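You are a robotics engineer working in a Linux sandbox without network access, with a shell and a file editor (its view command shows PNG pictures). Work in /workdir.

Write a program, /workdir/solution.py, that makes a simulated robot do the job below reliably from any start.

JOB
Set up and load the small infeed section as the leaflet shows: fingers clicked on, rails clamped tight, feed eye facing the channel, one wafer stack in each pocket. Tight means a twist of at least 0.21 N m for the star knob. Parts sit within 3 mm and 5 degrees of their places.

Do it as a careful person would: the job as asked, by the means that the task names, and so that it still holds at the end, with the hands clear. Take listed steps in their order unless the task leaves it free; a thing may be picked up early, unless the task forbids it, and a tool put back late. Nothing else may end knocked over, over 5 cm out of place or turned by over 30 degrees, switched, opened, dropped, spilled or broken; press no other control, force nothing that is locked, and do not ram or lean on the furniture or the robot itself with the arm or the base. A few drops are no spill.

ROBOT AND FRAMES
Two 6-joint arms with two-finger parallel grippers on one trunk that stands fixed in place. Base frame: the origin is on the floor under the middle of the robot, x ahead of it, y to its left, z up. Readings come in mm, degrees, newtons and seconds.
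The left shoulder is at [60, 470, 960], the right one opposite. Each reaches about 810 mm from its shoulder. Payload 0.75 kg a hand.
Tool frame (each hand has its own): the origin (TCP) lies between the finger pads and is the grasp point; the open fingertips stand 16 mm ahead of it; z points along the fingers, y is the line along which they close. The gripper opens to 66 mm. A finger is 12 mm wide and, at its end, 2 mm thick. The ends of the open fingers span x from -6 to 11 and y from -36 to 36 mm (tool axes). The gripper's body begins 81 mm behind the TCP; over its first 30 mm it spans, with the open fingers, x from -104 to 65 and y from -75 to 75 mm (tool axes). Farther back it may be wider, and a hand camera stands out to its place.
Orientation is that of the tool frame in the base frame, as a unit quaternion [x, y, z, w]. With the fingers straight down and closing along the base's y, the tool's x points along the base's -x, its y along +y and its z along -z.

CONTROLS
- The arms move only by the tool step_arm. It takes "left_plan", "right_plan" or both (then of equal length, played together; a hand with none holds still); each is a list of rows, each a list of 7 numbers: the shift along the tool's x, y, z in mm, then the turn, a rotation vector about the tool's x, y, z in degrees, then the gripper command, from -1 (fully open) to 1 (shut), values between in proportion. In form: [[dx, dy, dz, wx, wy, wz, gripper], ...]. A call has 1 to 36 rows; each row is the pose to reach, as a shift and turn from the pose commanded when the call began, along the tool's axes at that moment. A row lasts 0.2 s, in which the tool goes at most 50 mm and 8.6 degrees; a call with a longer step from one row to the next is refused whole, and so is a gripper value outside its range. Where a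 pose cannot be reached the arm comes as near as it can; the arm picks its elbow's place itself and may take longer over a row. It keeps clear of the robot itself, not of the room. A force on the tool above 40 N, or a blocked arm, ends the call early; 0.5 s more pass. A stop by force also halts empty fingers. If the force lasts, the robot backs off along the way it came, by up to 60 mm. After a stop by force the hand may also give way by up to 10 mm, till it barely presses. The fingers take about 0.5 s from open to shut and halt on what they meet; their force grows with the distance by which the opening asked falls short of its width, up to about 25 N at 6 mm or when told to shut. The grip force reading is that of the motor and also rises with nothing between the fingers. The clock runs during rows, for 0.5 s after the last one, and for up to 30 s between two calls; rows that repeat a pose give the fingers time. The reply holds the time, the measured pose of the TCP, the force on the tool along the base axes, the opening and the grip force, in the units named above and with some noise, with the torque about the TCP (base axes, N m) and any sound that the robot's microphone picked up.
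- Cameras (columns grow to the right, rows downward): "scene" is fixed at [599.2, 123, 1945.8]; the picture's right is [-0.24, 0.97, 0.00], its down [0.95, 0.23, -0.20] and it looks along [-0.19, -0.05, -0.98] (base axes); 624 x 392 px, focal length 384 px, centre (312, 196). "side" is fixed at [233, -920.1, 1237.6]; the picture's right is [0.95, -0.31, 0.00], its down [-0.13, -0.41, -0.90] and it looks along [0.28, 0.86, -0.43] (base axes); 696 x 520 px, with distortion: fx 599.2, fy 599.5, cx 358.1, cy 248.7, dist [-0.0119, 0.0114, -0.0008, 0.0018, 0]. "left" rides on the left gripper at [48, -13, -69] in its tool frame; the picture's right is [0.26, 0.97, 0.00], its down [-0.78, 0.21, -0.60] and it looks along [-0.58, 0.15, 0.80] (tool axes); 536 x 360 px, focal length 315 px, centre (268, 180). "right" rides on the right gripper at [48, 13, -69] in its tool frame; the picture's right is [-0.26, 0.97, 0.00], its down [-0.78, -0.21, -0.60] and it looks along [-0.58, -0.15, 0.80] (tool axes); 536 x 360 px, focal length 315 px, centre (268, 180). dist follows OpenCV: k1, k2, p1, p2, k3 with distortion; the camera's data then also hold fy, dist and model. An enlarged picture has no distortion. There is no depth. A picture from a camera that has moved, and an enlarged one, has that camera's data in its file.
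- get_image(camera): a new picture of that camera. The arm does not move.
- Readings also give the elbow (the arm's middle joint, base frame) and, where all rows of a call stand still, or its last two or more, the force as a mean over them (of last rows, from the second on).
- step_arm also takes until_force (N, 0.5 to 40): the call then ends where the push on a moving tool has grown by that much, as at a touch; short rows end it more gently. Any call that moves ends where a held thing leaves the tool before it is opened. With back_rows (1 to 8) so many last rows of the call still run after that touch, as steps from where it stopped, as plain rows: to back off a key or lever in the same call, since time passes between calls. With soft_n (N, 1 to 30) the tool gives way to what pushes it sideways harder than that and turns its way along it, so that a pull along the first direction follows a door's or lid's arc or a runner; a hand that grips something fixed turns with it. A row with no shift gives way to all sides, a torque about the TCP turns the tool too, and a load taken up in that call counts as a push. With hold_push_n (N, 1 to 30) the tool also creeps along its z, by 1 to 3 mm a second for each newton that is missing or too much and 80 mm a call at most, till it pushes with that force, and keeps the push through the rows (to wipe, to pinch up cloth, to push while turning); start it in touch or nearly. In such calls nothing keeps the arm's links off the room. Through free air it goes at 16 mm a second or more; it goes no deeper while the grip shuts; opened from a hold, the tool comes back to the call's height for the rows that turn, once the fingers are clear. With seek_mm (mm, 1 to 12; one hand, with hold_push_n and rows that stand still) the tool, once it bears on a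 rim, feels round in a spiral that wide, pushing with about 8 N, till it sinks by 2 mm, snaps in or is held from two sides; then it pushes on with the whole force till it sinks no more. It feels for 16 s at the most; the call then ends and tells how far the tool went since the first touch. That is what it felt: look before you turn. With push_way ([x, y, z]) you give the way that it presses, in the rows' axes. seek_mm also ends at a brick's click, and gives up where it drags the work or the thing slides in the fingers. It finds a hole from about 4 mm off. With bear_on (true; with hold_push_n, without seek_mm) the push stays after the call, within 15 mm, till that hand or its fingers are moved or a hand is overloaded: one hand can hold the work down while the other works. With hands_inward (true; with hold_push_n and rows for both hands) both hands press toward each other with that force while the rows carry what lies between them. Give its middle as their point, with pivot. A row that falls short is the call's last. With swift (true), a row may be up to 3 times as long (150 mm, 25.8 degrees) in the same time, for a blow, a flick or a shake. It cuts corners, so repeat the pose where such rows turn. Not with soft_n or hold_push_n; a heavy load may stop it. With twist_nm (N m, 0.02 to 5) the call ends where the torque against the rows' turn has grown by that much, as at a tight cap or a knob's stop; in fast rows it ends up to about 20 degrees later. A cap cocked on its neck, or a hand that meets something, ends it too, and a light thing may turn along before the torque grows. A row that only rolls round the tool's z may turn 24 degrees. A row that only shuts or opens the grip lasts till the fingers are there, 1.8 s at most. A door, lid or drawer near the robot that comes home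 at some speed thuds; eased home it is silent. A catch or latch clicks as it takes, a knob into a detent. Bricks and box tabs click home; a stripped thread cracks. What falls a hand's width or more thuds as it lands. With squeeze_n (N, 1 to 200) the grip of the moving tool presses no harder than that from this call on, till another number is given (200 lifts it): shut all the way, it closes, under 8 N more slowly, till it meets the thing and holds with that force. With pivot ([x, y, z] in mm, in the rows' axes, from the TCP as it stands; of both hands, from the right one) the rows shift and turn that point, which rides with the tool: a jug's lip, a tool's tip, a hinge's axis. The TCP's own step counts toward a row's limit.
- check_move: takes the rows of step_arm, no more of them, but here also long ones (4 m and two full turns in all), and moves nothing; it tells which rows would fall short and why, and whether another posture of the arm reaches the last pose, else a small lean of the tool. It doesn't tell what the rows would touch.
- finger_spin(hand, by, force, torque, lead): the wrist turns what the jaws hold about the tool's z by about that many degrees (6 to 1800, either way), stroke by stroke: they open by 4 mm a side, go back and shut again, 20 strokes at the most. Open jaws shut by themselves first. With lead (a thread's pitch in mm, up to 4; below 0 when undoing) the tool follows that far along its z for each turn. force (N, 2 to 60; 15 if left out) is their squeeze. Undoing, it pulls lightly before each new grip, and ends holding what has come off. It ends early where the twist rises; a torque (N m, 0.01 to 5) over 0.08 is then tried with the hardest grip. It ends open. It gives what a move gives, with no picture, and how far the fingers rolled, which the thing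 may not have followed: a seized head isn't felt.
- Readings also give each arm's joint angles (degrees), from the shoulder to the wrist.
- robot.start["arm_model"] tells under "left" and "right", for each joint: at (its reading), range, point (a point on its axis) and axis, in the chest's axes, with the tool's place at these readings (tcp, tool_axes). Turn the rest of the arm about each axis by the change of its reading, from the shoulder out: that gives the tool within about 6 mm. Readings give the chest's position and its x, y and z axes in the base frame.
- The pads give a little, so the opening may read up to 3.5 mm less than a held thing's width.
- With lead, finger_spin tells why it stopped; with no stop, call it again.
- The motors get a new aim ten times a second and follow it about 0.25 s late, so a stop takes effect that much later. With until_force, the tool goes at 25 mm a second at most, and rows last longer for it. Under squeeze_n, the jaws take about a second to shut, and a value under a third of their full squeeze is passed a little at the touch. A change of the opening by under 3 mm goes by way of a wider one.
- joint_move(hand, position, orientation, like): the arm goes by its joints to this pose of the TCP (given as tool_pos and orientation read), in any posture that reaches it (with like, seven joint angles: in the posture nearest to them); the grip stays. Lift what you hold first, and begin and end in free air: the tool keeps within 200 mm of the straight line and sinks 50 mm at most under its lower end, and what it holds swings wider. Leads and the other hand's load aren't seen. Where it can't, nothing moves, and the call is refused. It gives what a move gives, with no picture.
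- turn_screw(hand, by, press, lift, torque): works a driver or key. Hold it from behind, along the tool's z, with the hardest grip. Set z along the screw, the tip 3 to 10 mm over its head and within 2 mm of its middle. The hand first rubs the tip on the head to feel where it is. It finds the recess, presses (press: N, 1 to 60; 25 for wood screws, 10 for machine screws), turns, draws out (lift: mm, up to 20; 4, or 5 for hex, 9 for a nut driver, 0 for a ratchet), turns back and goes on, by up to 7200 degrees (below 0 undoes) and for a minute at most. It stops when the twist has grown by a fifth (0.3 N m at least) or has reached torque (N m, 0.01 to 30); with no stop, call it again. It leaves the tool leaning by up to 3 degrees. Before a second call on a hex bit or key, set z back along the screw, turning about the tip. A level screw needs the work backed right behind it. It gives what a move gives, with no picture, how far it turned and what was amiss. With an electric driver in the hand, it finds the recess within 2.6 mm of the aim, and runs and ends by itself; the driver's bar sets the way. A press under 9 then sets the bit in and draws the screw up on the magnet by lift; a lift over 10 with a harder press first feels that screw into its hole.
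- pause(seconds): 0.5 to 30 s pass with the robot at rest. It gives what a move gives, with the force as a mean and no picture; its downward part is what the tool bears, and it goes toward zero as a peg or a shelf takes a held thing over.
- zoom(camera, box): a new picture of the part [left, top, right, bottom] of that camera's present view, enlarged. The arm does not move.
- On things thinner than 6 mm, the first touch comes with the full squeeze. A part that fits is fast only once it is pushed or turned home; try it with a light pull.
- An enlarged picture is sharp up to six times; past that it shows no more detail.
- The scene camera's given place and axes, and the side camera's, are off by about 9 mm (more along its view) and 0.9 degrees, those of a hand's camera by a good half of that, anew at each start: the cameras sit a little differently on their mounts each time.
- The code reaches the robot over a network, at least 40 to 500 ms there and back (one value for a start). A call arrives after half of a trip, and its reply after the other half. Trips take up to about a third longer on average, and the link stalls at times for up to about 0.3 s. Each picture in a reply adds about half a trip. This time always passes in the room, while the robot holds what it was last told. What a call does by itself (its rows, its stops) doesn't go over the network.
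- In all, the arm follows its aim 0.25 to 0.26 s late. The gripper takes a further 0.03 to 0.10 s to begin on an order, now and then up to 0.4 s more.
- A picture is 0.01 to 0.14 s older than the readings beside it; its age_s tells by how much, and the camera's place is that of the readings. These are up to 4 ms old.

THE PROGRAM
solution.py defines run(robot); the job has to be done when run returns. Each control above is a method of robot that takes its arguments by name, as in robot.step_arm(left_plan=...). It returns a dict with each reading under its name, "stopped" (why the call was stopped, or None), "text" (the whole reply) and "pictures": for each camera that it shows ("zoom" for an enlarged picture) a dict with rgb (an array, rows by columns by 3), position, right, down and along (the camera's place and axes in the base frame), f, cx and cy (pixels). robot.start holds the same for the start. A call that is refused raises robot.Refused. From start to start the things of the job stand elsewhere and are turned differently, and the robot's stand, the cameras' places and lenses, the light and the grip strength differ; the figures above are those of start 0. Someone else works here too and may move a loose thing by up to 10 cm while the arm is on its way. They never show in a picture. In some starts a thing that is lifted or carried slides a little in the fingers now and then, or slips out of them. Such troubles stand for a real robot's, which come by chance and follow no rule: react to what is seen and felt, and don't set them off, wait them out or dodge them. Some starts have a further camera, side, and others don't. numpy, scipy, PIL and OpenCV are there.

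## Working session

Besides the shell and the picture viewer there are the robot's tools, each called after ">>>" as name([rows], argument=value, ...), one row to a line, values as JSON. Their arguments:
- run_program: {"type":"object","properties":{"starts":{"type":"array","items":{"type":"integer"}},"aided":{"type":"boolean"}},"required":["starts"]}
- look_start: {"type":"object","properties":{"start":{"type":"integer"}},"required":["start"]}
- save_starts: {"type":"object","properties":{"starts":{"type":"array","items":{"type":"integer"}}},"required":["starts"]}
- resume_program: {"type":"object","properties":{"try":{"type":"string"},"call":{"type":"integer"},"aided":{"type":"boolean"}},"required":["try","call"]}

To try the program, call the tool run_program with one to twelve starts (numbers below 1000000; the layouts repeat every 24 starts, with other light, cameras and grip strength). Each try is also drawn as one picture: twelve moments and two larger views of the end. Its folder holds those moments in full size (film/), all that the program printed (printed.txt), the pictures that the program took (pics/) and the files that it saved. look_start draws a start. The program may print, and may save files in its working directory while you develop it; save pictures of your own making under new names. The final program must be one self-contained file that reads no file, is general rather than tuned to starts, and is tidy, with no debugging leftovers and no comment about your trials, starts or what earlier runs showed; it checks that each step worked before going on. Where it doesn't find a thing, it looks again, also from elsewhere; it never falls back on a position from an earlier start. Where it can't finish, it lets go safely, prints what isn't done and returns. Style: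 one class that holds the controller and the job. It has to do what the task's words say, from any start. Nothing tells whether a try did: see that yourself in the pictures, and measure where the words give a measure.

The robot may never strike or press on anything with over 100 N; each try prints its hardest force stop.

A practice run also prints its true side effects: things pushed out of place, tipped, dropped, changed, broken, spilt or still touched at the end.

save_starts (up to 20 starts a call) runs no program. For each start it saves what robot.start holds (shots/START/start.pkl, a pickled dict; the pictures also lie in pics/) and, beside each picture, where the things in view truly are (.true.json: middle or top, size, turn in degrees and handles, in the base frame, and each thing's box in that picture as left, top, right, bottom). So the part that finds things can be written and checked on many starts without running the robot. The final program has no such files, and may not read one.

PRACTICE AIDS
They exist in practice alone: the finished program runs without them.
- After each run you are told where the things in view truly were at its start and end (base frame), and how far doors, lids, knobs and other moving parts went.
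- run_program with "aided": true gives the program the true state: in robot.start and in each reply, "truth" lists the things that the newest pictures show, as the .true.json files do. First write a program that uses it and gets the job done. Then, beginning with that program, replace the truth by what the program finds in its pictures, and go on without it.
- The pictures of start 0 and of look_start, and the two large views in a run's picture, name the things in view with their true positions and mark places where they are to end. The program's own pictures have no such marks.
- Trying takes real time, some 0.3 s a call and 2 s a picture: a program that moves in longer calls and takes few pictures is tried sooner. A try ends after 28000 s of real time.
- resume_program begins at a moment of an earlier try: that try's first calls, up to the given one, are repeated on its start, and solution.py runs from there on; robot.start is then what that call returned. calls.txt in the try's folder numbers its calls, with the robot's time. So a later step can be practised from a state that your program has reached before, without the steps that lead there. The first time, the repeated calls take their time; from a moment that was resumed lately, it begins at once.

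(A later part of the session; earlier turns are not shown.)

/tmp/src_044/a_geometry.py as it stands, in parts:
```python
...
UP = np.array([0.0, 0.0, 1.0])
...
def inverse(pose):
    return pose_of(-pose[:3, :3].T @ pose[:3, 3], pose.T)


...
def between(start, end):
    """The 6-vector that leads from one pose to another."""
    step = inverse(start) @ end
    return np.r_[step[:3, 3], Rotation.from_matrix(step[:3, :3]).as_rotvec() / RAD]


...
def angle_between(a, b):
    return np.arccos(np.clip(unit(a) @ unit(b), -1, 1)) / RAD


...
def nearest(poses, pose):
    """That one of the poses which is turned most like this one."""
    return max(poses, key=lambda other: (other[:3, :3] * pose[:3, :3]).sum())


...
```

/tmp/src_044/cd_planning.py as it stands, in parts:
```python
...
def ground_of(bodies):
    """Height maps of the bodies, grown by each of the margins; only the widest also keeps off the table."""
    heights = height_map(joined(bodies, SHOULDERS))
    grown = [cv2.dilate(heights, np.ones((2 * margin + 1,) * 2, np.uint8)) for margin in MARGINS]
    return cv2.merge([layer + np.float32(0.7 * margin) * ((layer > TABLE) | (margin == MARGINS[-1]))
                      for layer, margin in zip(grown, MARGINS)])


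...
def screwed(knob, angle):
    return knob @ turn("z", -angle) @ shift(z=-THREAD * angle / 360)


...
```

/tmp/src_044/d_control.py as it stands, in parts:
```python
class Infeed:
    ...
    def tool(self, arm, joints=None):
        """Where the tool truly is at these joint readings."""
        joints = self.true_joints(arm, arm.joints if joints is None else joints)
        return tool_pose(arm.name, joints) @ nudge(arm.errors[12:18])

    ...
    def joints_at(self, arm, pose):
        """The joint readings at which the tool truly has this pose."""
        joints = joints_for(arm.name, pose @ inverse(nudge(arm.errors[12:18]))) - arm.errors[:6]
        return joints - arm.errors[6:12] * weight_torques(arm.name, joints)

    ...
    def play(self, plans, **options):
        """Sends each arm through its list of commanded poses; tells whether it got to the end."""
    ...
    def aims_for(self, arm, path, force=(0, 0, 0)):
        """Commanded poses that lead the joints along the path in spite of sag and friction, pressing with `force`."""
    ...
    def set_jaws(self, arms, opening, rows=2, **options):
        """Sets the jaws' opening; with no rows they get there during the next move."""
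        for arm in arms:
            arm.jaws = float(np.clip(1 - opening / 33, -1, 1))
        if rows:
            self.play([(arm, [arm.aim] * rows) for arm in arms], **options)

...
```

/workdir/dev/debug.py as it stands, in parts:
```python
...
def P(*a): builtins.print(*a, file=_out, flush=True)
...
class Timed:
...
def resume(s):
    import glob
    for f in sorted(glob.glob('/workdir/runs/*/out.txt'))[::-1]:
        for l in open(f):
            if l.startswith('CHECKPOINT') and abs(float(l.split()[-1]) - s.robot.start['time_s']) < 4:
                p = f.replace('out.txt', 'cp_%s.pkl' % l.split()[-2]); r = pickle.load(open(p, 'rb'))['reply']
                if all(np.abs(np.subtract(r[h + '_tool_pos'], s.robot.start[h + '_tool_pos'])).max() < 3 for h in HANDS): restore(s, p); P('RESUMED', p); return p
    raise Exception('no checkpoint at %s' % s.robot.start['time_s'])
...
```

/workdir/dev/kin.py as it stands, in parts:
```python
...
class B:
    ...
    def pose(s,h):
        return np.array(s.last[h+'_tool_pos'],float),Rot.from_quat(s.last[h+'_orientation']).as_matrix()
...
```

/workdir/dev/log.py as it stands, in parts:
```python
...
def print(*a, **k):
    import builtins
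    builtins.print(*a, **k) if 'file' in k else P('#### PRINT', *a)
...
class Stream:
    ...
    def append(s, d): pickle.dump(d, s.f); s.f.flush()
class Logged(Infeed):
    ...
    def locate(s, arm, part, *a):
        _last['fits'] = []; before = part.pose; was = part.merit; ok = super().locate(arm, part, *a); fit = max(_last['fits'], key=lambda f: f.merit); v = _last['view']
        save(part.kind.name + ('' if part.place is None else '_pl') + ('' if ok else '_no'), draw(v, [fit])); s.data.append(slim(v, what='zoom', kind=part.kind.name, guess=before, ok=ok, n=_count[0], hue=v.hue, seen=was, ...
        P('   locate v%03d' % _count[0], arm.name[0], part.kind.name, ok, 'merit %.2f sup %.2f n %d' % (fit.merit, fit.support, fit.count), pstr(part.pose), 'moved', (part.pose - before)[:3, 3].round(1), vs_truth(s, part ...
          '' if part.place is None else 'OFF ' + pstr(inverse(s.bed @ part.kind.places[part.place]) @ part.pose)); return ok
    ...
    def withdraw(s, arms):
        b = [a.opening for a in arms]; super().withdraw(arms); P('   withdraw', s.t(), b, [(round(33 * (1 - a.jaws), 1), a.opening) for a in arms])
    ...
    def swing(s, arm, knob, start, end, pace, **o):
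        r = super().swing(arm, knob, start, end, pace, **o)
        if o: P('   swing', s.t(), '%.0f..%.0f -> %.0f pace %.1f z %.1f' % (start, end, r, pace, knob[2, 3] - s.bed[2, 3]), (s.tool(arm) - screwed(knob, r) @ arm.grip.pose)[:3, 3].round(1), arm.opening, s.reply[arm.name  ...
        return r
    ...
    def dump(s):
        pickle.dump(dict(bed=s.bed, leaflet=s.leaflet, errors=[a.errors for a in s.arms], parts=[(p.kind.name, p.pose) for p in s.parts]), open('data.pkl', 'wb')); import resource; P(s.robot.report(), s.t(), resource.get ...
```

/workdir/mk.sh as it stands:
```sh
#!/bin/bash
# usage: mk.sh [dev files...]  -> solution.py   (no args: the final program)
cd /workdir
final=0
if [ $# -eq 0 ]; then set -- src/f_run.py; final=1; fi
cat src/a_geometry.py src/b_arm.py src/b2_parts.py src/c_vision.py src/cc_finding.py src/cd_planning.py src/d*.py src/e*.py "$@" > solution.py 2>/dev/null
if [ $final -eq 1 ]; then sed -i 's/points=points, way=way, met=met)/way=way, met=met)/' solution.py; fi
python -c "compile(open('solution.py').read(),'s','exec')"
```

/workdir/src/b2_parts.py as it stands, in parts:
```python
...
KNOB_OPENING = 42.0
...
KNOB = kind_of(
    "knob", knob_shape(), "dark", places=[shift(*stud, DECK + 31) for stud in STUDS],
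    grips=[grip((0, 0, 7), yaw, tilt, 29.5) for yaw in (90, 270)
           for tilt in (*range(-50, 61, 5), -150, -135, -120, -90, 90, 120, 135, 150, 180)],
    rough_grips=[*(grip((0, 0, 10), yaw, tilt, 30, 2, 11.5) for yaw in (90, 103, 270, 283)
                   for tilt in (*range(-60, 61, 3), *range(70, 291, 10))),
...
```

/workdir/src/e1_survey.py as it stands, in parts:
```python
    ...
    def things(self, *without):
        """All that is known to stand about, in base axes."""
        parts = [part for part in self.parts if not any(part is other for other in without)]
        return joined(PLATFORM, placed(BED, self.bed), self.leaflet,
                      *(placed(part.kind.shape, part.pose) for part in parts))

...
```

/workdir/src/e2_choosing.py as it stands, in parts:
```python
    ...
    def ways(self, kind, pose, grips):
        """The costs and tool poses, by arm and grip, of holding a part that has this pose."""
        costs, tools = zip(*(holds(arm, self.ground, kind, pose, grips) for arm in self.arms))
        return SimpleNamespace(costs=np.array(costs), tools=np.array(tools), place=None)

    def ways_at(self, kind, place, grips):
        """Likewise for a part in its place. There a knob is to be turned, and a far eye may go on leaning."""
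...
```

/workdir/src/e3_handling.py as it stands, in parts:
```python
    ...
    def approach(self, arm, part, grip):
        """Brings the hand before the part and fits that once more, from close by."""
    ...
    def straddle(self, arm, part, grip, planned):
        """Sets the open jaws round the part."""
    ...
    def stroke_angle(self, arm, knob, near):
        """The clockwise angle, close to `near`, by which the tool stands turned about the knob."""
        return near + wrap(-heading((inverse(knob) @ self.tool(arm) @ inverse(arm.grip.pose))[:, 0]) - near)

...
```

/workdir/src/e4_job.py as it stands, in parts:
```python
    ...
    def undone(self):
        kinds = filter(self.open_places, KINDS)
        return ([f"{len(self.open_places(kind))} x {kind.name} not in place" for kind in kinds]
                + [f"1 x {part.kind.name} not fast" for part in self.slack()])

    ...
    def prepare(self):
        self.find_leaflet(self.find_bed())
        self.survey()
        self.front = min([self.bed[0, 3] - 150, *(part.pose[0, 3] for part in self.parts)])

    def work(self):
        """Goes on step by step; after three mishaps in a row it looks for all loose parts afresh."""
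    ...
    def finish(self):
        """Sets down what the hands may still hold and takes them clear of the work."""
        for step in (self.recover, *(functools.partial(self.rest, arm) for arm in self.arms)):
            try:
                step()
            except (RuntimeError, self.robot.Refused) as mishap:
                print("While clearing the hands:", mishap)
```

```bash
cd /workdir && cat dev/log.py dev/debug.py | cut -c1-260; grep UNDO runs/051_start26/out.txt | cut -c1-700; grep -n "TIGHT\|SEATED\|FREE_RUN\|NOTCH\|KNOB_OPENING" src/b2_parts.py
```

```text
_last = {}
_judge, _search = judge, search
def judge(view, kind, fresh, fit, screens):
    _judge(view, kind, fresh, fit, screens); _last.setdefault('fits', []).append(fit); _last['view'] = view; return fit
def search(view, *a, **k):
    fit = _search(view, *a, **k); _last.setdefault('found', []).append(fit); _last['found'] = _last['found'][-4:]; _last['sview'] = view; return fit
def print(*a, **k):
    import builtins
    builtins.print(*a, **k) if 'file' in k else P('#### PRINT', *a)
def pstr(T): return '%s yaw %.1f tilt %.1f' % (T[:3, 3].round(1), heading(T[:, 0]), angle_between(T[:3, 2], UP))
def tstr(T): return 'tilt %.0f head %.0f' % (angle_between(T[:3, 2], -UP), heading(-T[:, 0]))
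def vs_truth(s, kind, T):
    ts = [t for t in s.robot.truth or [] if kind.name in t['name']]
    if not ts: return ''
    t = min(ts, key=lambda t: np.linalg.norm(t['centre'] - T[:3, 3])); d = T[:3, 3] - t['centre']
    return '' if np.linalg.norm(d) > 40 else 'TRUE d %s %.1f t%s' % (d.round(1), wrap(heading(T[:, 0]) - t['yaw'], 360 / 7 if kind is KNOB else 180), t['tilt'])
class Stream:
    f = open('stream.pkl', 'wb')
    def append(s, d): pickle.dump(d, s.f); s.f.flush()
class Logged(Infeed):
    data = Stream(); keep = False
    def t(s): return '[%d %.0f]' % (s.robot.n, s.reply['time_s'])
    def note(s, reply):
        super().note(reply)
        if reply is not s.robot.start and extra(reply): P('   !', s.t(), [x[:150] for x in extra(reply)])
    def locate(s, arm, part, *a):
        _last['fits'] = []; before = part.pose; was = part.merit; ok = super().locate(arm, part, *a); fit = max(_last['fits'], key=lambda f: f.merit); v = _last['view']
        save(part.kind.name + ('' if part.place is None else '_pl') + ('' if ok else '_no'), draw(v, [fit])); s.data.append(slim(v, what='zoom', kind=part.kind.name, guess=before, ok=ok, n=_count[0], hue=v.hue, seen=was, place=part.place, fallen=part.fallen, b
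        P('   locate v%03d' % _count[0], arm.name[0], part.kind.name, ok, 'merit %.2f sup %.2f n %d' % (fit.merit, fit.support, fit.count), pstr(part.pose), 'moved', (part.pose - before)[:3, 3].round(1), vs_truth(s, part.kind, part.pose), part.votes if part.ki
          '' if part.place is None else 'OFF ' + pstr(inverse(s.bed @ part.kind.places[part.place]) @ part.pose)); return ok
    def scan(s, view, *a):
        t = time.process_time(); s.data.append(slim(view, what='wide', hue=view.hue, n=_count[0] + 1, bed=s.bed, parts=[(p.kind.name, p.pose) for p in s.parts])); save('wide', view.rgb); n = _count[0]; super().scan(view, *a)
        P('  scan v%03d' % n, s.t(), view.arm.name, view.pose[:3, 3].round(), 'missing', [s.missing(k) for k in KINDS], 'cpu %.1f' % (time.process_time() - t))
    def route(s, part, place, *a):
        g = super().route(part, place, *a); P(' ROUTE', s.t(), part.kind.name, part.pose[:3, 3].round(), g.arm.name, tstr(part.pose @ g.grip.pose), 'w %.1f' % g.grip.width, apply(g.grip.pose, PAD).round(), '->', g.place, g.goal[:3, 3].round(), tstr(g.goal @ g.
    def take(s, part, choices):
        try: super().take(part, choices)
        finally: P('  take', s.t(), [(a.opening, s.reply[a.name + '_gripper_force'], between(part.pose @ g.pose, s.tool(a)).round(1)) for a, g in choices])
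    def sight_held(s, arm):
        H = arm.hold; _last['found'] = []
        try: super().sight_held(arm)
        finally:
            v = _last['sview']; save('held', draw(v, _last['found'][:1])); s.data.append(slim(v, what='held', kind=arm.part.kind.name, n=_count[0], hold=H, mount=s.mount(arm), opening=arm.opening, hue=v.hue))
            P('   held v%03d' % _count[0], arm.opening, *['%.2f %s' % (f.support, between(shift(*PAD), s.mount(arm) @ f.pose @ inverse(H) @ shift(*PAD)).round(1)) for f in _last['found']], vs_truth(s, arm.part.kind, s.tool(arm) @ arm.hold))
    def sight_bed(s, view):
        a = view.arm; T0 = inverse(s.bed) @ s.tool(a); ok = super().sight_bed(view)
        if a.part:
            f = _last['found'][-1]; save('bed', draw(view, [f])); P('   bed v%03d' % _count[0], ok, '%.2f %d' % (f.support, f.count), 'local', (inverse(f.pose) @ inverse(s.mount(a)) - T0)[:3, 3], 'learnt', (inverse(s.bed) @ s.tool(a) - T0)[:3, 3])
        return ok
    def off(s, goal): return [((s.tool(a) - T)[:3, 3].round(1), s.reply[a.name + '_force'][2]) for a, T in s.tools_for(goal)]
    def lower(s, goal, *a):
        b = s.off(goal); ok = super().lower(goal, *a); P('  lower', s.t(), ok, *b, '->', *s.off(goal)); return ok
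    def rub(s, goal, r):
        b = s.off(goal); super().rub(goal, r); P('   rub', r, *b, '->', *s.off(goal))
    def withdraw(s, arms):
        b = [a.opening for a in arms]; super().withdraw(arms); P('   withdraw', s.t(), b, [(round(33 * (1 - a.jaws), 1), a.opening) for a in arms])
    def click(s, arm, tool):
        n = s.robot.n; ok = super().click(arm, tool); P('  click', s.t(), ok, s.robot.n - n, (s.tool(arm) - tool)[:3, 3].round(1), s.reply[arm.name + '_force'], 'pops', s.pops); return ok
    def swing(s, arm, knob, start, end, pace, **o):
        r = super().swing(arm, knob, start, end, pace, **o)
        if o: P('   swing', s.t(), '%.0f..%.0f -> %.0f pace %.1f z %.1f' % (start, end, r, pace, knob[2, 3] - s.bed[2, 3]), (s.tool(arm) - screwed(knob, r) @ arm.grip.pose)[:3, 3].round(1), arm.opening, s.reply[arm.name + '_gripper_force'], s.reply[arm.name + 
        return r
    def advance(s):
        checkpoint(s, s.undone()); super().advance()
    def prepare(s):
        super().prepare(); P('bed', s.t(), pstr(s.bed), 'leaflet', s.leaflet.corners[0][:2].mean(0) - s.bed[:3, 3], [a.errors[:6] for a in s.arms])
    def dump(s):
        pickle.dump(dict(bed=s.bed, leaflet=s.leaflet, errors=[a.errors for a in s.arms], parts=[(p.kind.name, p.pose) for p in s.parts]), open('data.pkl', 'wb')); import resource; P(s.robot.report(), s.t(), resource.getrusage(0).ru_maxrss // 1024, 'MB')

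import pickle, time, traceback
np.set_printoptions(precision=2, suppress=True, linewidth=220)
_out = open('out.txt', 'w')
import builtins
def P(*a): builtins.print(*a, file=_out, flush=True)
def draw(view, fits, scale=1):
    im = cv2.resize(view.rgb.astype(np.uint8), None, fx=scale, fy=scale, interpolation=cv2.INTER_CUBIC)
    for fit in fits:
        if not fit.count: continue
        uv = (pixels(view, apply(fit.pose, fit.points)) + .5) * scale - .5
        for p, m in zip(uv, fit.met): cv2.circle(im, (int(p[0] * 16), int(p[1] * 16)), 16, (0, 255, 0) if m else (255, 0, 255), -1, cv2.LINE_AA, 4)
    return im
def slim(view, **kw):
    return dict(rgb=view.rgb.astype(np.uint8), f=view.f, cx=view.centre[0] + .5, cy=view.centre[1] + .5, position=view.read[:3, 3], right=view.read[:3, 0], down=view.read[:3, 1], along=view.read[:3, 2],
                pose=view.pose, covered=np.packbits(view.covered > 0), hand=view.arm.name if view.arm else None, joints=getattr(view, 'joints', None), **kw)
def extra(reply):
    return [l for l in reply['text'].split('\n') if not l.startswith(('left_', 'right_', 'chest', 'time_s')) and 'joints allow' not in l and not l.startswith('stops so far')]
class Timed:
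    def __init__(s, r): s.r = r; s.start = r.start; s.Refused = r.Refused; s.t = {}; s.n = 0; s.truth = r.start.get('truth'); s.t0 = time.time()
    def __getattr__(s, name):
        def f(**kw):
            t = time.time(); s.n += 1; out = getattr(s.r, name)(**kw); e = s.t.setdefault(name, [0, 0]); e[0] += 1; e[1] += time.time() - t
            if name in ('get_image', 'zoom'): s.truth = out.get('truth')
            return out
        return f
    def report(s): return {k: (n, round(t)) for k, (n, t) in s.t.items()}, round(time.time() - s.t0), round(time.process_time())
def checkpoint(s, tag):
    for a in s.arms:
        if a.wide: a.wide = SimpleNamespace(size=a.wide.size, f=a.wide.f, centre=a.wide.centre)
    pickle.dump({k: v for k, v in s.__dict__.items() if k not in ('robot', 'data', 'ground')}, open(f'cp_{s.robot.n}.pkl', 'wb')); P('CHECKPOINT', tag, s.robot.n, s.reply['time_s'])
def restore(s, path):
    s.__dict__.update(pickle.load(open(path, 'rb'))); s.robot.n = int(path.split('_')[-1][:-4])
    s.__dict__.setdefault('lost', [])
    for p in s.parts + [a.part for a in s.arms if a.part]: p.kind = {k.name: k for k in KINDS}[p.kind.name]; [p.__dict__.setdefault(*kv) for kv in dict(doubt=0., shifts=0, merit=1., sure=True, fast=p.place is not None and (p.kind is not KNOB or p.__dict__.get(
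    s.ground = ground_of(s.things())
def resume(s):
    import glob
    for f in sorted(glob.glob('/workdir/runs/*/out.txt'))[::-1]:
        for l in open(f):
            if l.startswith('CHECKPOINT') and abs(float(l.split()[-1]) - s.robot.start['time_s']) < 4:
                p = f.replace('out.txt', 'cp_%s.pkl' % l.split()[-2]); r = pickle.load(open(p, 'rb'))['reply']
                if all(np.abs(np.subtract(r[h + '_tool_pos'], s.robot.start[h + '_tool_pos'])).max() < 3 for h in HANDS): restore(s, p); P('RESUMED', p); return p
    raise Exception('no checkpoint at %s' % s.robot.start['time_s'])
def side(s, p, tag, mag=6, cam='side'):
    if not hasattr(s, 'fixed_' + cam): v = view_of(s.robot.get_image(camera=cam)['pictures'][cam]); setattr(s, 'fixed_' + cam, SimpleNamespace(size=v.size, f=v.f, centre=v.centre, read=v.read))
    v = getattr(s, 'fixed_' + cam); h = v.size / 2 / mag; m = np.clip(pixels(v, apply(inverse(v.read), p)), h, v.size - h)
    im = s.robot.zoom(camera=cam, box=np.r_[m - h, m + h].astype(int).tolist())['pictures']['zoom']['rgb']; save(tag, im)
_count = [0]
def save(tag, im): _count[0] += 1; cv2.imwrite(f'v{_count[0]:03d}_{tag}.jpg', np.asarray(im, np.uint8)[..., ::-1])
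def state(s, arm, tag, ref=None):
    r = s.reply; n = arm.name; T = s.tool(arm)
    P(' ', tag, r['time_s'], 'pos', T[:3, 3] - (0 if ref is None else ref[:3, 3]), '' if ref is None else between(ref, T)[3:], 'F', r[n + '_force'], 'T', r[n + '_torque'], 'op', r[n + '_opening'], r[n + '_gripper_force'], r['stopped'] or '', extra(r) or '')
def near(s, p):
    t = min(s.robot.truth or [dict(centre=[0, 0, 0], yaw=0, tilt=0, name='')], key=lambda t: np.linalg.norm(np.array(t['centre']) - p)); return t['name'][-6:], t['centre'], t['yaw'], t['tilt']
UNDO 0 span 103 tilt 35 grip 33.3 | 0.8:0.13 2.6:0.13 4.4:0.18 6.6:0.20 8.3:0.08 10.5:0.23 12.8:0.21 14.7:0.21 16.3:0.21 18.7:0.25 21.2:0.13 22.9:0.21 24.8:0.24 26.7:0.24 29.0:0.21 30.9:0.23 33.3:0.24 35.0:0.28 37.2:0.18 39.0:0.26 41.2:0.30 43.2:0.23 42.9:-0.30 40.5:-0.25 39.1:-0.23 37.0:-0.23 34.9:-0.26 32.8:-0.27 30.8:-0.25 29.0:-0.23 27.0:-0.20 25.0:-0.25 23.2:-0.27 21.2:-0.26 18.9:-0.13 17.2:-0.21 15.7:-0.26 13.4:-0.14 11.4:-0.23 9.4:-0.21 7.4:-0.22 5.7:-0.14 4.2:-0.22 2.1:-0.29
UNDO 1 span 129 tilt 30 grip 33.1 | 0.5:0.30 2.5:0.33 4.0:0.34 6.2:0.35 8.0:0.31 10.4:0.27 12.4:0.21 14.3:0.18 15.8:0.21 18.5:0.12 20.7:0.08 22.6:0.07 24.7:0.04 26.5:0.19 28.9:0.09 30.5:0.12 33.4:0.14 34.8:0.15 36.6:0.19 39.0:0.18 41.2:0.11 43.0:0.17 42.4:-0.14 40.7:0.14 38.9:-0.10 36.6:-0.18 34.5:-0.06 32.8:-0.11 31.1:-0.13 28.8:-0.12 27.0:-0.12 25.1:-0.12 23.0:-0.13 21.4:-0.09 19.4:-0.08 17.9:-0.15 16.0:-0.16 13.8:-0.21 12.1:-0.24 10.0:-0.30 7.9:-0.29 6.1:-0.39 4.0:-0.41 2.1:-0.49
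UNDO 2 span 309 tilt 0 grip 33.0 | 0.2:0.28 1.5:0.41 3.7:0.47 5.4:0.43 7.7:0.38 9.7:0.35 11.9:0.28 14.3:0.25 16.3:0.21 18.3:0.17 20.5:0.14 22.7:0.11 24.7:0.08 27.1:0.06 29.1:0.02 30.9:0.12 32.8:0.05 34.7:0.11 36.8:0.04 39.1:0.07 41.1:0.09 43.1:0.06 42.9:-0.15 40.9:-0.12 39.1:-0.12 36.9:-0.05 34.8:-0.11 32.8:-0.10 31.0:-0.13 29.3:-0.17 26.9:-0.08 25.1:-0.15 23.3:-0.09 21.4:-0.22 19.4:-0.20 17.6:-0.26 15.8:-0.20 13.6:-0.28 11.8:-0.32 10.2:-0.39 8.1:-0.39 6.5:-0.41 4.6:-0.48 2.6:-0.44
UNDO 3 span 309 tilt 0 grip 32.6 | 0.3:0.27 1.9:0.38 3.8:0.45 6.0:0.46 8.0:0.45 10.2:0.37 12.5:0.26 14.5:0.30 16.6:0.20 18.7:0.23 21.0:0.18 22.9:0.10 25.5:0.05 27.4:0.09 29.4:0.06 31.2:0.13 33.6:0.09 35.0:0.12 37.2:0.08 39.3:0.04 41.2:0.02 43.3:0.12 43.4:-0.01 41.6:-0.04 39.1:-0.04 37.1:-0.03 35.3:-0.12 33.1:-0.02 31.5:-0.07 29.0:-0.08 27.5:-0.13 25.3:-0.07 23.6:-0.16 21.6:-0.21 19.8:-0.17 17.7:-0.19 16.0:-0.25 13.7:-0.25 12.3:-0.30 10.5:-0.39 8.3:-0.36 6.6:-0.40 4.6:-0.42 3.1:-0.51
11:FREE_RUN = 2090.0  # degrees by which it then turns before it comes near the rail
12:KNOB_OPENING = 42.0
13:SEATED, TIGHT = 0.22, 0.55  # N m at which a quick and a slow stroke on a knob end
18:NOTCH = 360 / 14  # the jaws fit a knob again after this angle
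```

```bash
cd /workdir && grep UNDO runs/049*/out.txt runs/050*/out.txt | cut -c1-620; awk '/UNDO 0/{exit} {print}' runs/051_start26/out.txt | cut -c1-250
```

```text
runs/049_start29/out.txt:UNDO 0 span 102.85714285714286 turned 2211 1:0.37 2:0.30 4:0.36 5:0.36 7:0.29 8:0.28 10:0.28 11:0.28 13:0.20 14:0.19 16:0.19 17:0.16 19:0.12 20:0.12 22:0.05 23:0.01 25:-0.00 27:0.06 28:0.00 29:0.01 31:0.06 33:0.06 34:0.14 36:0.12 37:0.01 39:0.15 40:0.12 41:0.17 43:0.15
runs/049_start29/out.txt:UNDO 1 span 51.42857142857143 turned 2174 1:0.41 2:0.40 3:0.51 5:0.45 6:0.49 8:0.37 9:0.35 11:0.26 13:0.27 14:0.23 15:0.20 17:0.09 19:0.11 21:0.09 22:0.10 24:0.01 25:0.09 26:0.11 28:0.09 29:0.14 31:0.14 32:0.07 34:0.06 36:0.15 37:0.18 38:0.17 40:0.17 41:0.23 43:0.24
runs/049_start29/out.txt:UNDO 2 span 308.57142857142856 turned 2189 0:0.25 2:0.35 3:0.27 5:0.34 6:0.25 8:0.28 10:0.21 11:0.14 13:0.15 14:0.11 16:0.15 18:0.10 19:0.04 21:0.08 22:0.08 24:0.06 25:0.09 27:0.06 28:0.05 30:0.02 31:0.08 33:0.03 34:0.05 36:0.06 37:0.06 38:0.05 40:0.06 42:0.07 43:0.03
runs/049_start29/out.txt:UNDO 3 span 128.57142857142858 turned 2228 1:0.19 2:0.31 3:0.48 5:0.46 6:0.46 8:0.50 9:0.41 11:0.38 12:0.44 14:0.35 15:0.28 18:0.28 18:0.22 20:0.20 22:0.06 23:0.19 25:0.13 26:0.03 28:0.13 30:0.07 31:-0.01 33:0.06 35:0.08 36:0.08 37:0.00 38:0.08 40:-0.02 41:0.09 43:-0.01
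runs/050_start26/out.txt:UNDO 0 span 102.85714285714286 turned 2163 | 1:0.35 3:0.28 5:0.28 7:0.27 8:0.39 11:0.30 13:0.22 15:0.24 17:0.24 19:0.25 21:0.14 23:0.18 25:0.14 27:0.15 29:0.18 31:0.01 33:0.10 33:0.01 31:-0.03 29:0.05 27:-0.10 25:-0.14 23:-0.12 20:-0.14 19:-0.19 17:-0.25 15:-0.18 12:-0.22 10:-0.24 9:-0.27 7:-0.31 5:-0.32 3:-0.27 1:-0.33 -1:-0.34
runs/050_start26/out.txt:UNDO 1 span 128.57142857142858 turned 2184 | 1:0.24 2:0.26 4:0.23 6:0.20 9:0.09 11:0.11 12:0.09 15:0.09 17:0.11 19:0.06 21:0.13 23:0.15 25:0.13 27:0.11 29:0.11 31:0.13 33:0.13 33:-0.14 31:-0.15 29:-0.12 27:-0.07 25:-0.14 23:-0.12 21:-0.10 19:-0.09 17:-0.11 15:-0.08 13:0.07 11:-0.13 10:-0.16 8:-0.15 6:-0.30 4:-0.26 2:-0.24 0:-0.33
runs/050_start26/out.txt:UNDO 2 span 308.57142857142856 turned 2183 | 0:0.25 2:0.29 4:0.26 6:0.19 9:0.20 11:0.17 12:0.15 15:0.16 17:0.13 19:0.12 21:0.12 23:0.08 25:0.10 27:0.05 29:0.08 31:0.09 33:0.07 33:0.08 31:-0.09 29:-0.11 27:-0.03 25:-0.10 23:-0.08 21:-0.07 19:-0.10 17:-0.17 16:-0.18 13:-0.12 11:-0.17 10:-0.20 8:-0.31 6:-0.21 4:-0.22 2:-0.36 0:-0.34
runs/050_start26/out.txt:UNDO 3 span 308.57142857142856 turned 2186 | 0:0.38 2:0.37 5:0.32 6:0.28 8:0.30 11:0.19 13:0.19 15:0.14 17:0.10 19:0.15 21:0.05 23:0.09 25:0.02 27:0.06 29:0.12 31:0.10 33:0.05 33:-0.07 31:-0.12 29:-0.09 27:-0.08 25:-0.06 24:-0.12 22:-0.12 19:-0.11 18:-0.16 15:-0.17 14:-0.17 11:-0.18 10:-0.27 8:-0.31 6:-0.31 5:-0.39 2:-0.38 1:-0.38
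   locate v001 l knob True merit 0.83 sup 0.83 n 230 [601.8 134.4 817. ] yaw -161.7 tilt 0.6 moved [ 0.5  0.3 -0.1]   OFF [-0.1  0.4  0.6] yaw -161.4 tilt 0.6
   withdraw [904 1932] [28.5] [(43.5, 43.7)]
   locate v002 l knob True merit 0.87 sup 0.87 n 230 [601.7 134.1 816.8] yaw -118.3 tilt 0.7 moved [-0.1 -0.3 -0.3]   OFF [-0.2  0.1  0.5] yaw -118.0 tilt 0.7
   swing [915 1957] 28..68 -> 68 pace 3.0 z 77.1 [ 1.2 -0.4  0.6] 28.5 32.6 0.04
   locate v003 l knob True merit 0.89 sup 0.89 n 235 [601.4 134.4 817.1] yaw -156.7 tilt 0.6 moved [-0.3  0.3  0.4]   OFF [-0.5  0.4  0.7] yaw -156.4 tilt 0.6
   swing [920 1969] 41..81 -> 81 pace 3.0 z 77.5 [ 0.8 -0.1  0.9] 28.5 33.6 -0.14
   locate v004 l knob True merit 0.85 sup 0.85 n 231 [601.5 134.6 817.3] yaw 139.6 tilt 0.6 moved [0.1 0.2 0.4]   OFF [-0.4  0.7  1. ] yaw 139.9 tilt 0.5
   swing [925 1979] 53..71 -> 71 pace 3.0 z 77.7 [-0.3  0.3 -0.7] 29.2 33.3 0.31
   locate v005 l knob True merit 0.83 sup 0.83 n 233 [601.3 134.6 817.3] yaw 135.0 tilt 0.6 moved [-0.2 -0.1  0. ]   OFF [-0.6  0.6  0.9] yaw 135.3 tilt 0.6
   swing [930 1988] 58..76 -> 76 pace 3.0 z 77.7 [-0.3  0.5 -0.3] 29.2 32.9 0.15
   locate v006 l knob True merit 0.86 sup 0.86 n 242 [601.3 134.6 817.2] yaw 135.3 tilt 0.6 moved [0. 0. 0.]   OFF [-0.6  0.6  0.9] yaw 135.6 tilt 0.6
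   withdraw [934 1995] [42.1] [(43.5, 43.3)]
   locate v007 l knob True merit 0.89 sup 0.89 n 229 [601.  134.4 817.2] yaw -122.9 tilt 0.6 moved [-0.3 -0.1 -0. ]   OFF [-0.9  0.5  0.8] yaw -122.6 tilt 0.6
```

```bash
cd /workdir && cat > dev/undo2.py <<'EOF'

def undo(s, part, far=40):
    s.ground = ground_of(s.things(part)); ways = s.ways_at(KNOB, part.place, KNOB.grips)
    hand, k = np.unravel_index((ways.costs + 3 * ways.tools[..., 2, 2]).argmin(), ways.costs.shape)
    arm, grip, span = s.arms[hand], KNOB.grips[k], ways.angles[hand, k]; zero = ways.tools[hand, k] @ inverse(grip.pose)
    part.pose = nearest(part.pose @ np.array(KNOB.turns), screwed(zero, min(span - 10, span / 2 + 20)))
    s.approach(arm, part, grip); s.straddle(arm, part, grip, part.pose); s.locate(arm, part); knob = part.pose; went = []
    for a, b in ((0, -far / 2), (-far / 2, -far)):
        s.set_jaws([arm], 0, 1, squeeze_n=200); s.swing(arm, knob, a, b, 4); s.set_jaws([arm], KNOB_OPENING, 1)
        part.pose = screwed(part.pose, -far / 4); s.locate(arm, part); went.append(between(knob, part.pose)[5])
    s.set_jaws([arm], 0, 3, squeeze_n=200); out = []
    for a in np.arange(2 - far, 1, 2):
        s.play([(arm, s.aims_for(arm, [s.joints_at(arm, screwed(knob, a) @ grip.pose)]) * 5)])
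        T, F = (np.array(s.reply[arm.name + n]) for n in ('_torque', '_force'))
        out.append((s.stroke_angle(arm, knob, a), (T + np.cross((s.tool(arm) - knob)[:3, 3] / 1000, F))[2]))
    g = s.reply[arm.name + '_gripper_force']; s.set_jaws([arm], KNOB_OPENING, 1); part.pose = screwed(knob, -5); s.locate(arm, part)
    P('UNDO', part.place, 'span %.0f tilt %.0f grip %s turned %.0f undone %.0f %.0f back %.0f |' % (span, angle_between(grip.pose[:3, 2], -UP), g, part.turned, *went, between(knob, part.pose)[5]), ' '.join('%.1f:%.2f' % (-a, t) for a, t in out))
    s.withdraw([arm])

def run(robot):
    s = Logged(Timed(robot)); P(time.strftime('%X'))
    try:
        if robot.start['time_s'] > 1: resume(s)
        else: s.prepare()
        s.work()
        for part in sorted([p for p in s.parts if p.kind is KNOB and p.fast], key=lambda p: p.place):
            try: undo(s, part)
            except Exception: P(traceback.format_exc())
        s.finish()
    except Exception: P(traceback.format_exc())
    s.dump(); P(time.strftime('%X'), s.undone())
EOF
cat > dev/t55.py <<'EOF'
import sys,re,numpy as np,glob
for d in sorted(sum((glob.glob('runs/'+a) for a in sys.argv[1:]),[])):
    for l in open(d+'/out.txt'):
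        if 'crack' in l or 'Error' in l: print(l[:150])
        if l.startswith('UNDO'):
            a,t=np.array([x.split(':') for x in l.split('|')[1].split()],float).T
            best=min(((np.linalg.norm(A@c-t),a0,c) for a0 in np.arange(4,38,.5) for A in [np.c_[np.maximum(a0-a,0),a*0+1]] for c in [np.linalg.lstsq(A,t,rcond=None)[0]]),key=lambda r:r[0])
            print(d[5:],l.split('|')[0][5:],'seat %.0f slope %.3f net %.2f friction %.2f rms %.2f'%(best[1],best[2][0],best[1]*best[2][0],best[2][1],best[0]/np.sqrt(len(t))))
EOF
./mk.sh dev/debug.py dev/log.py dev/undo2.py && grep -n "def work" -A32 src/e4_job.py; grep -n "def finish" -A16 src/e4_job.py
```

```text
170:    def work(self):
171-        """Goes on step by step; after three mishaps in a row it looks for all loose parts afresh."""
172-        steps = mishaps = 0
173-        while self.undone() and steps < 100 and mishaps < 12:
174-            steps += 1
175-            try:
176-                self.advance()
177-                mishaps = 0
178-            except (RuntimeError, self.robot.Refused) as mishap:
179-                print("Trying again:", mishap)
180-                mishaps += 1
181-                if mishaps % 3 == 0:
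182-                    self.forget_loose()
183-
184-    def finish(self):
185-        """Sets down what the hands may still hold and takes them clear of the work."""
186-        for step in (self.recover, *(functools.partial(self.rest, arm) for arm in self.arms)):
187-            try:
188-                step()
189-            except (RuntimeError, self.robot.Refused) as mishap:
190-                print("While clearing the hands:", mishap)
184:    def finish(self):
185-        """Sets down what the hands may still hold and takes them clear of the work."""
186-        for step in (self.recover, *(functools.partial(self.rest, arm) for arm in self.arms)):
187-            try:
188-                step()
189-            except (RuntimeError, self.robot.Refused) as mishap:
190-                print("While clearing the hands:", mishap)
```

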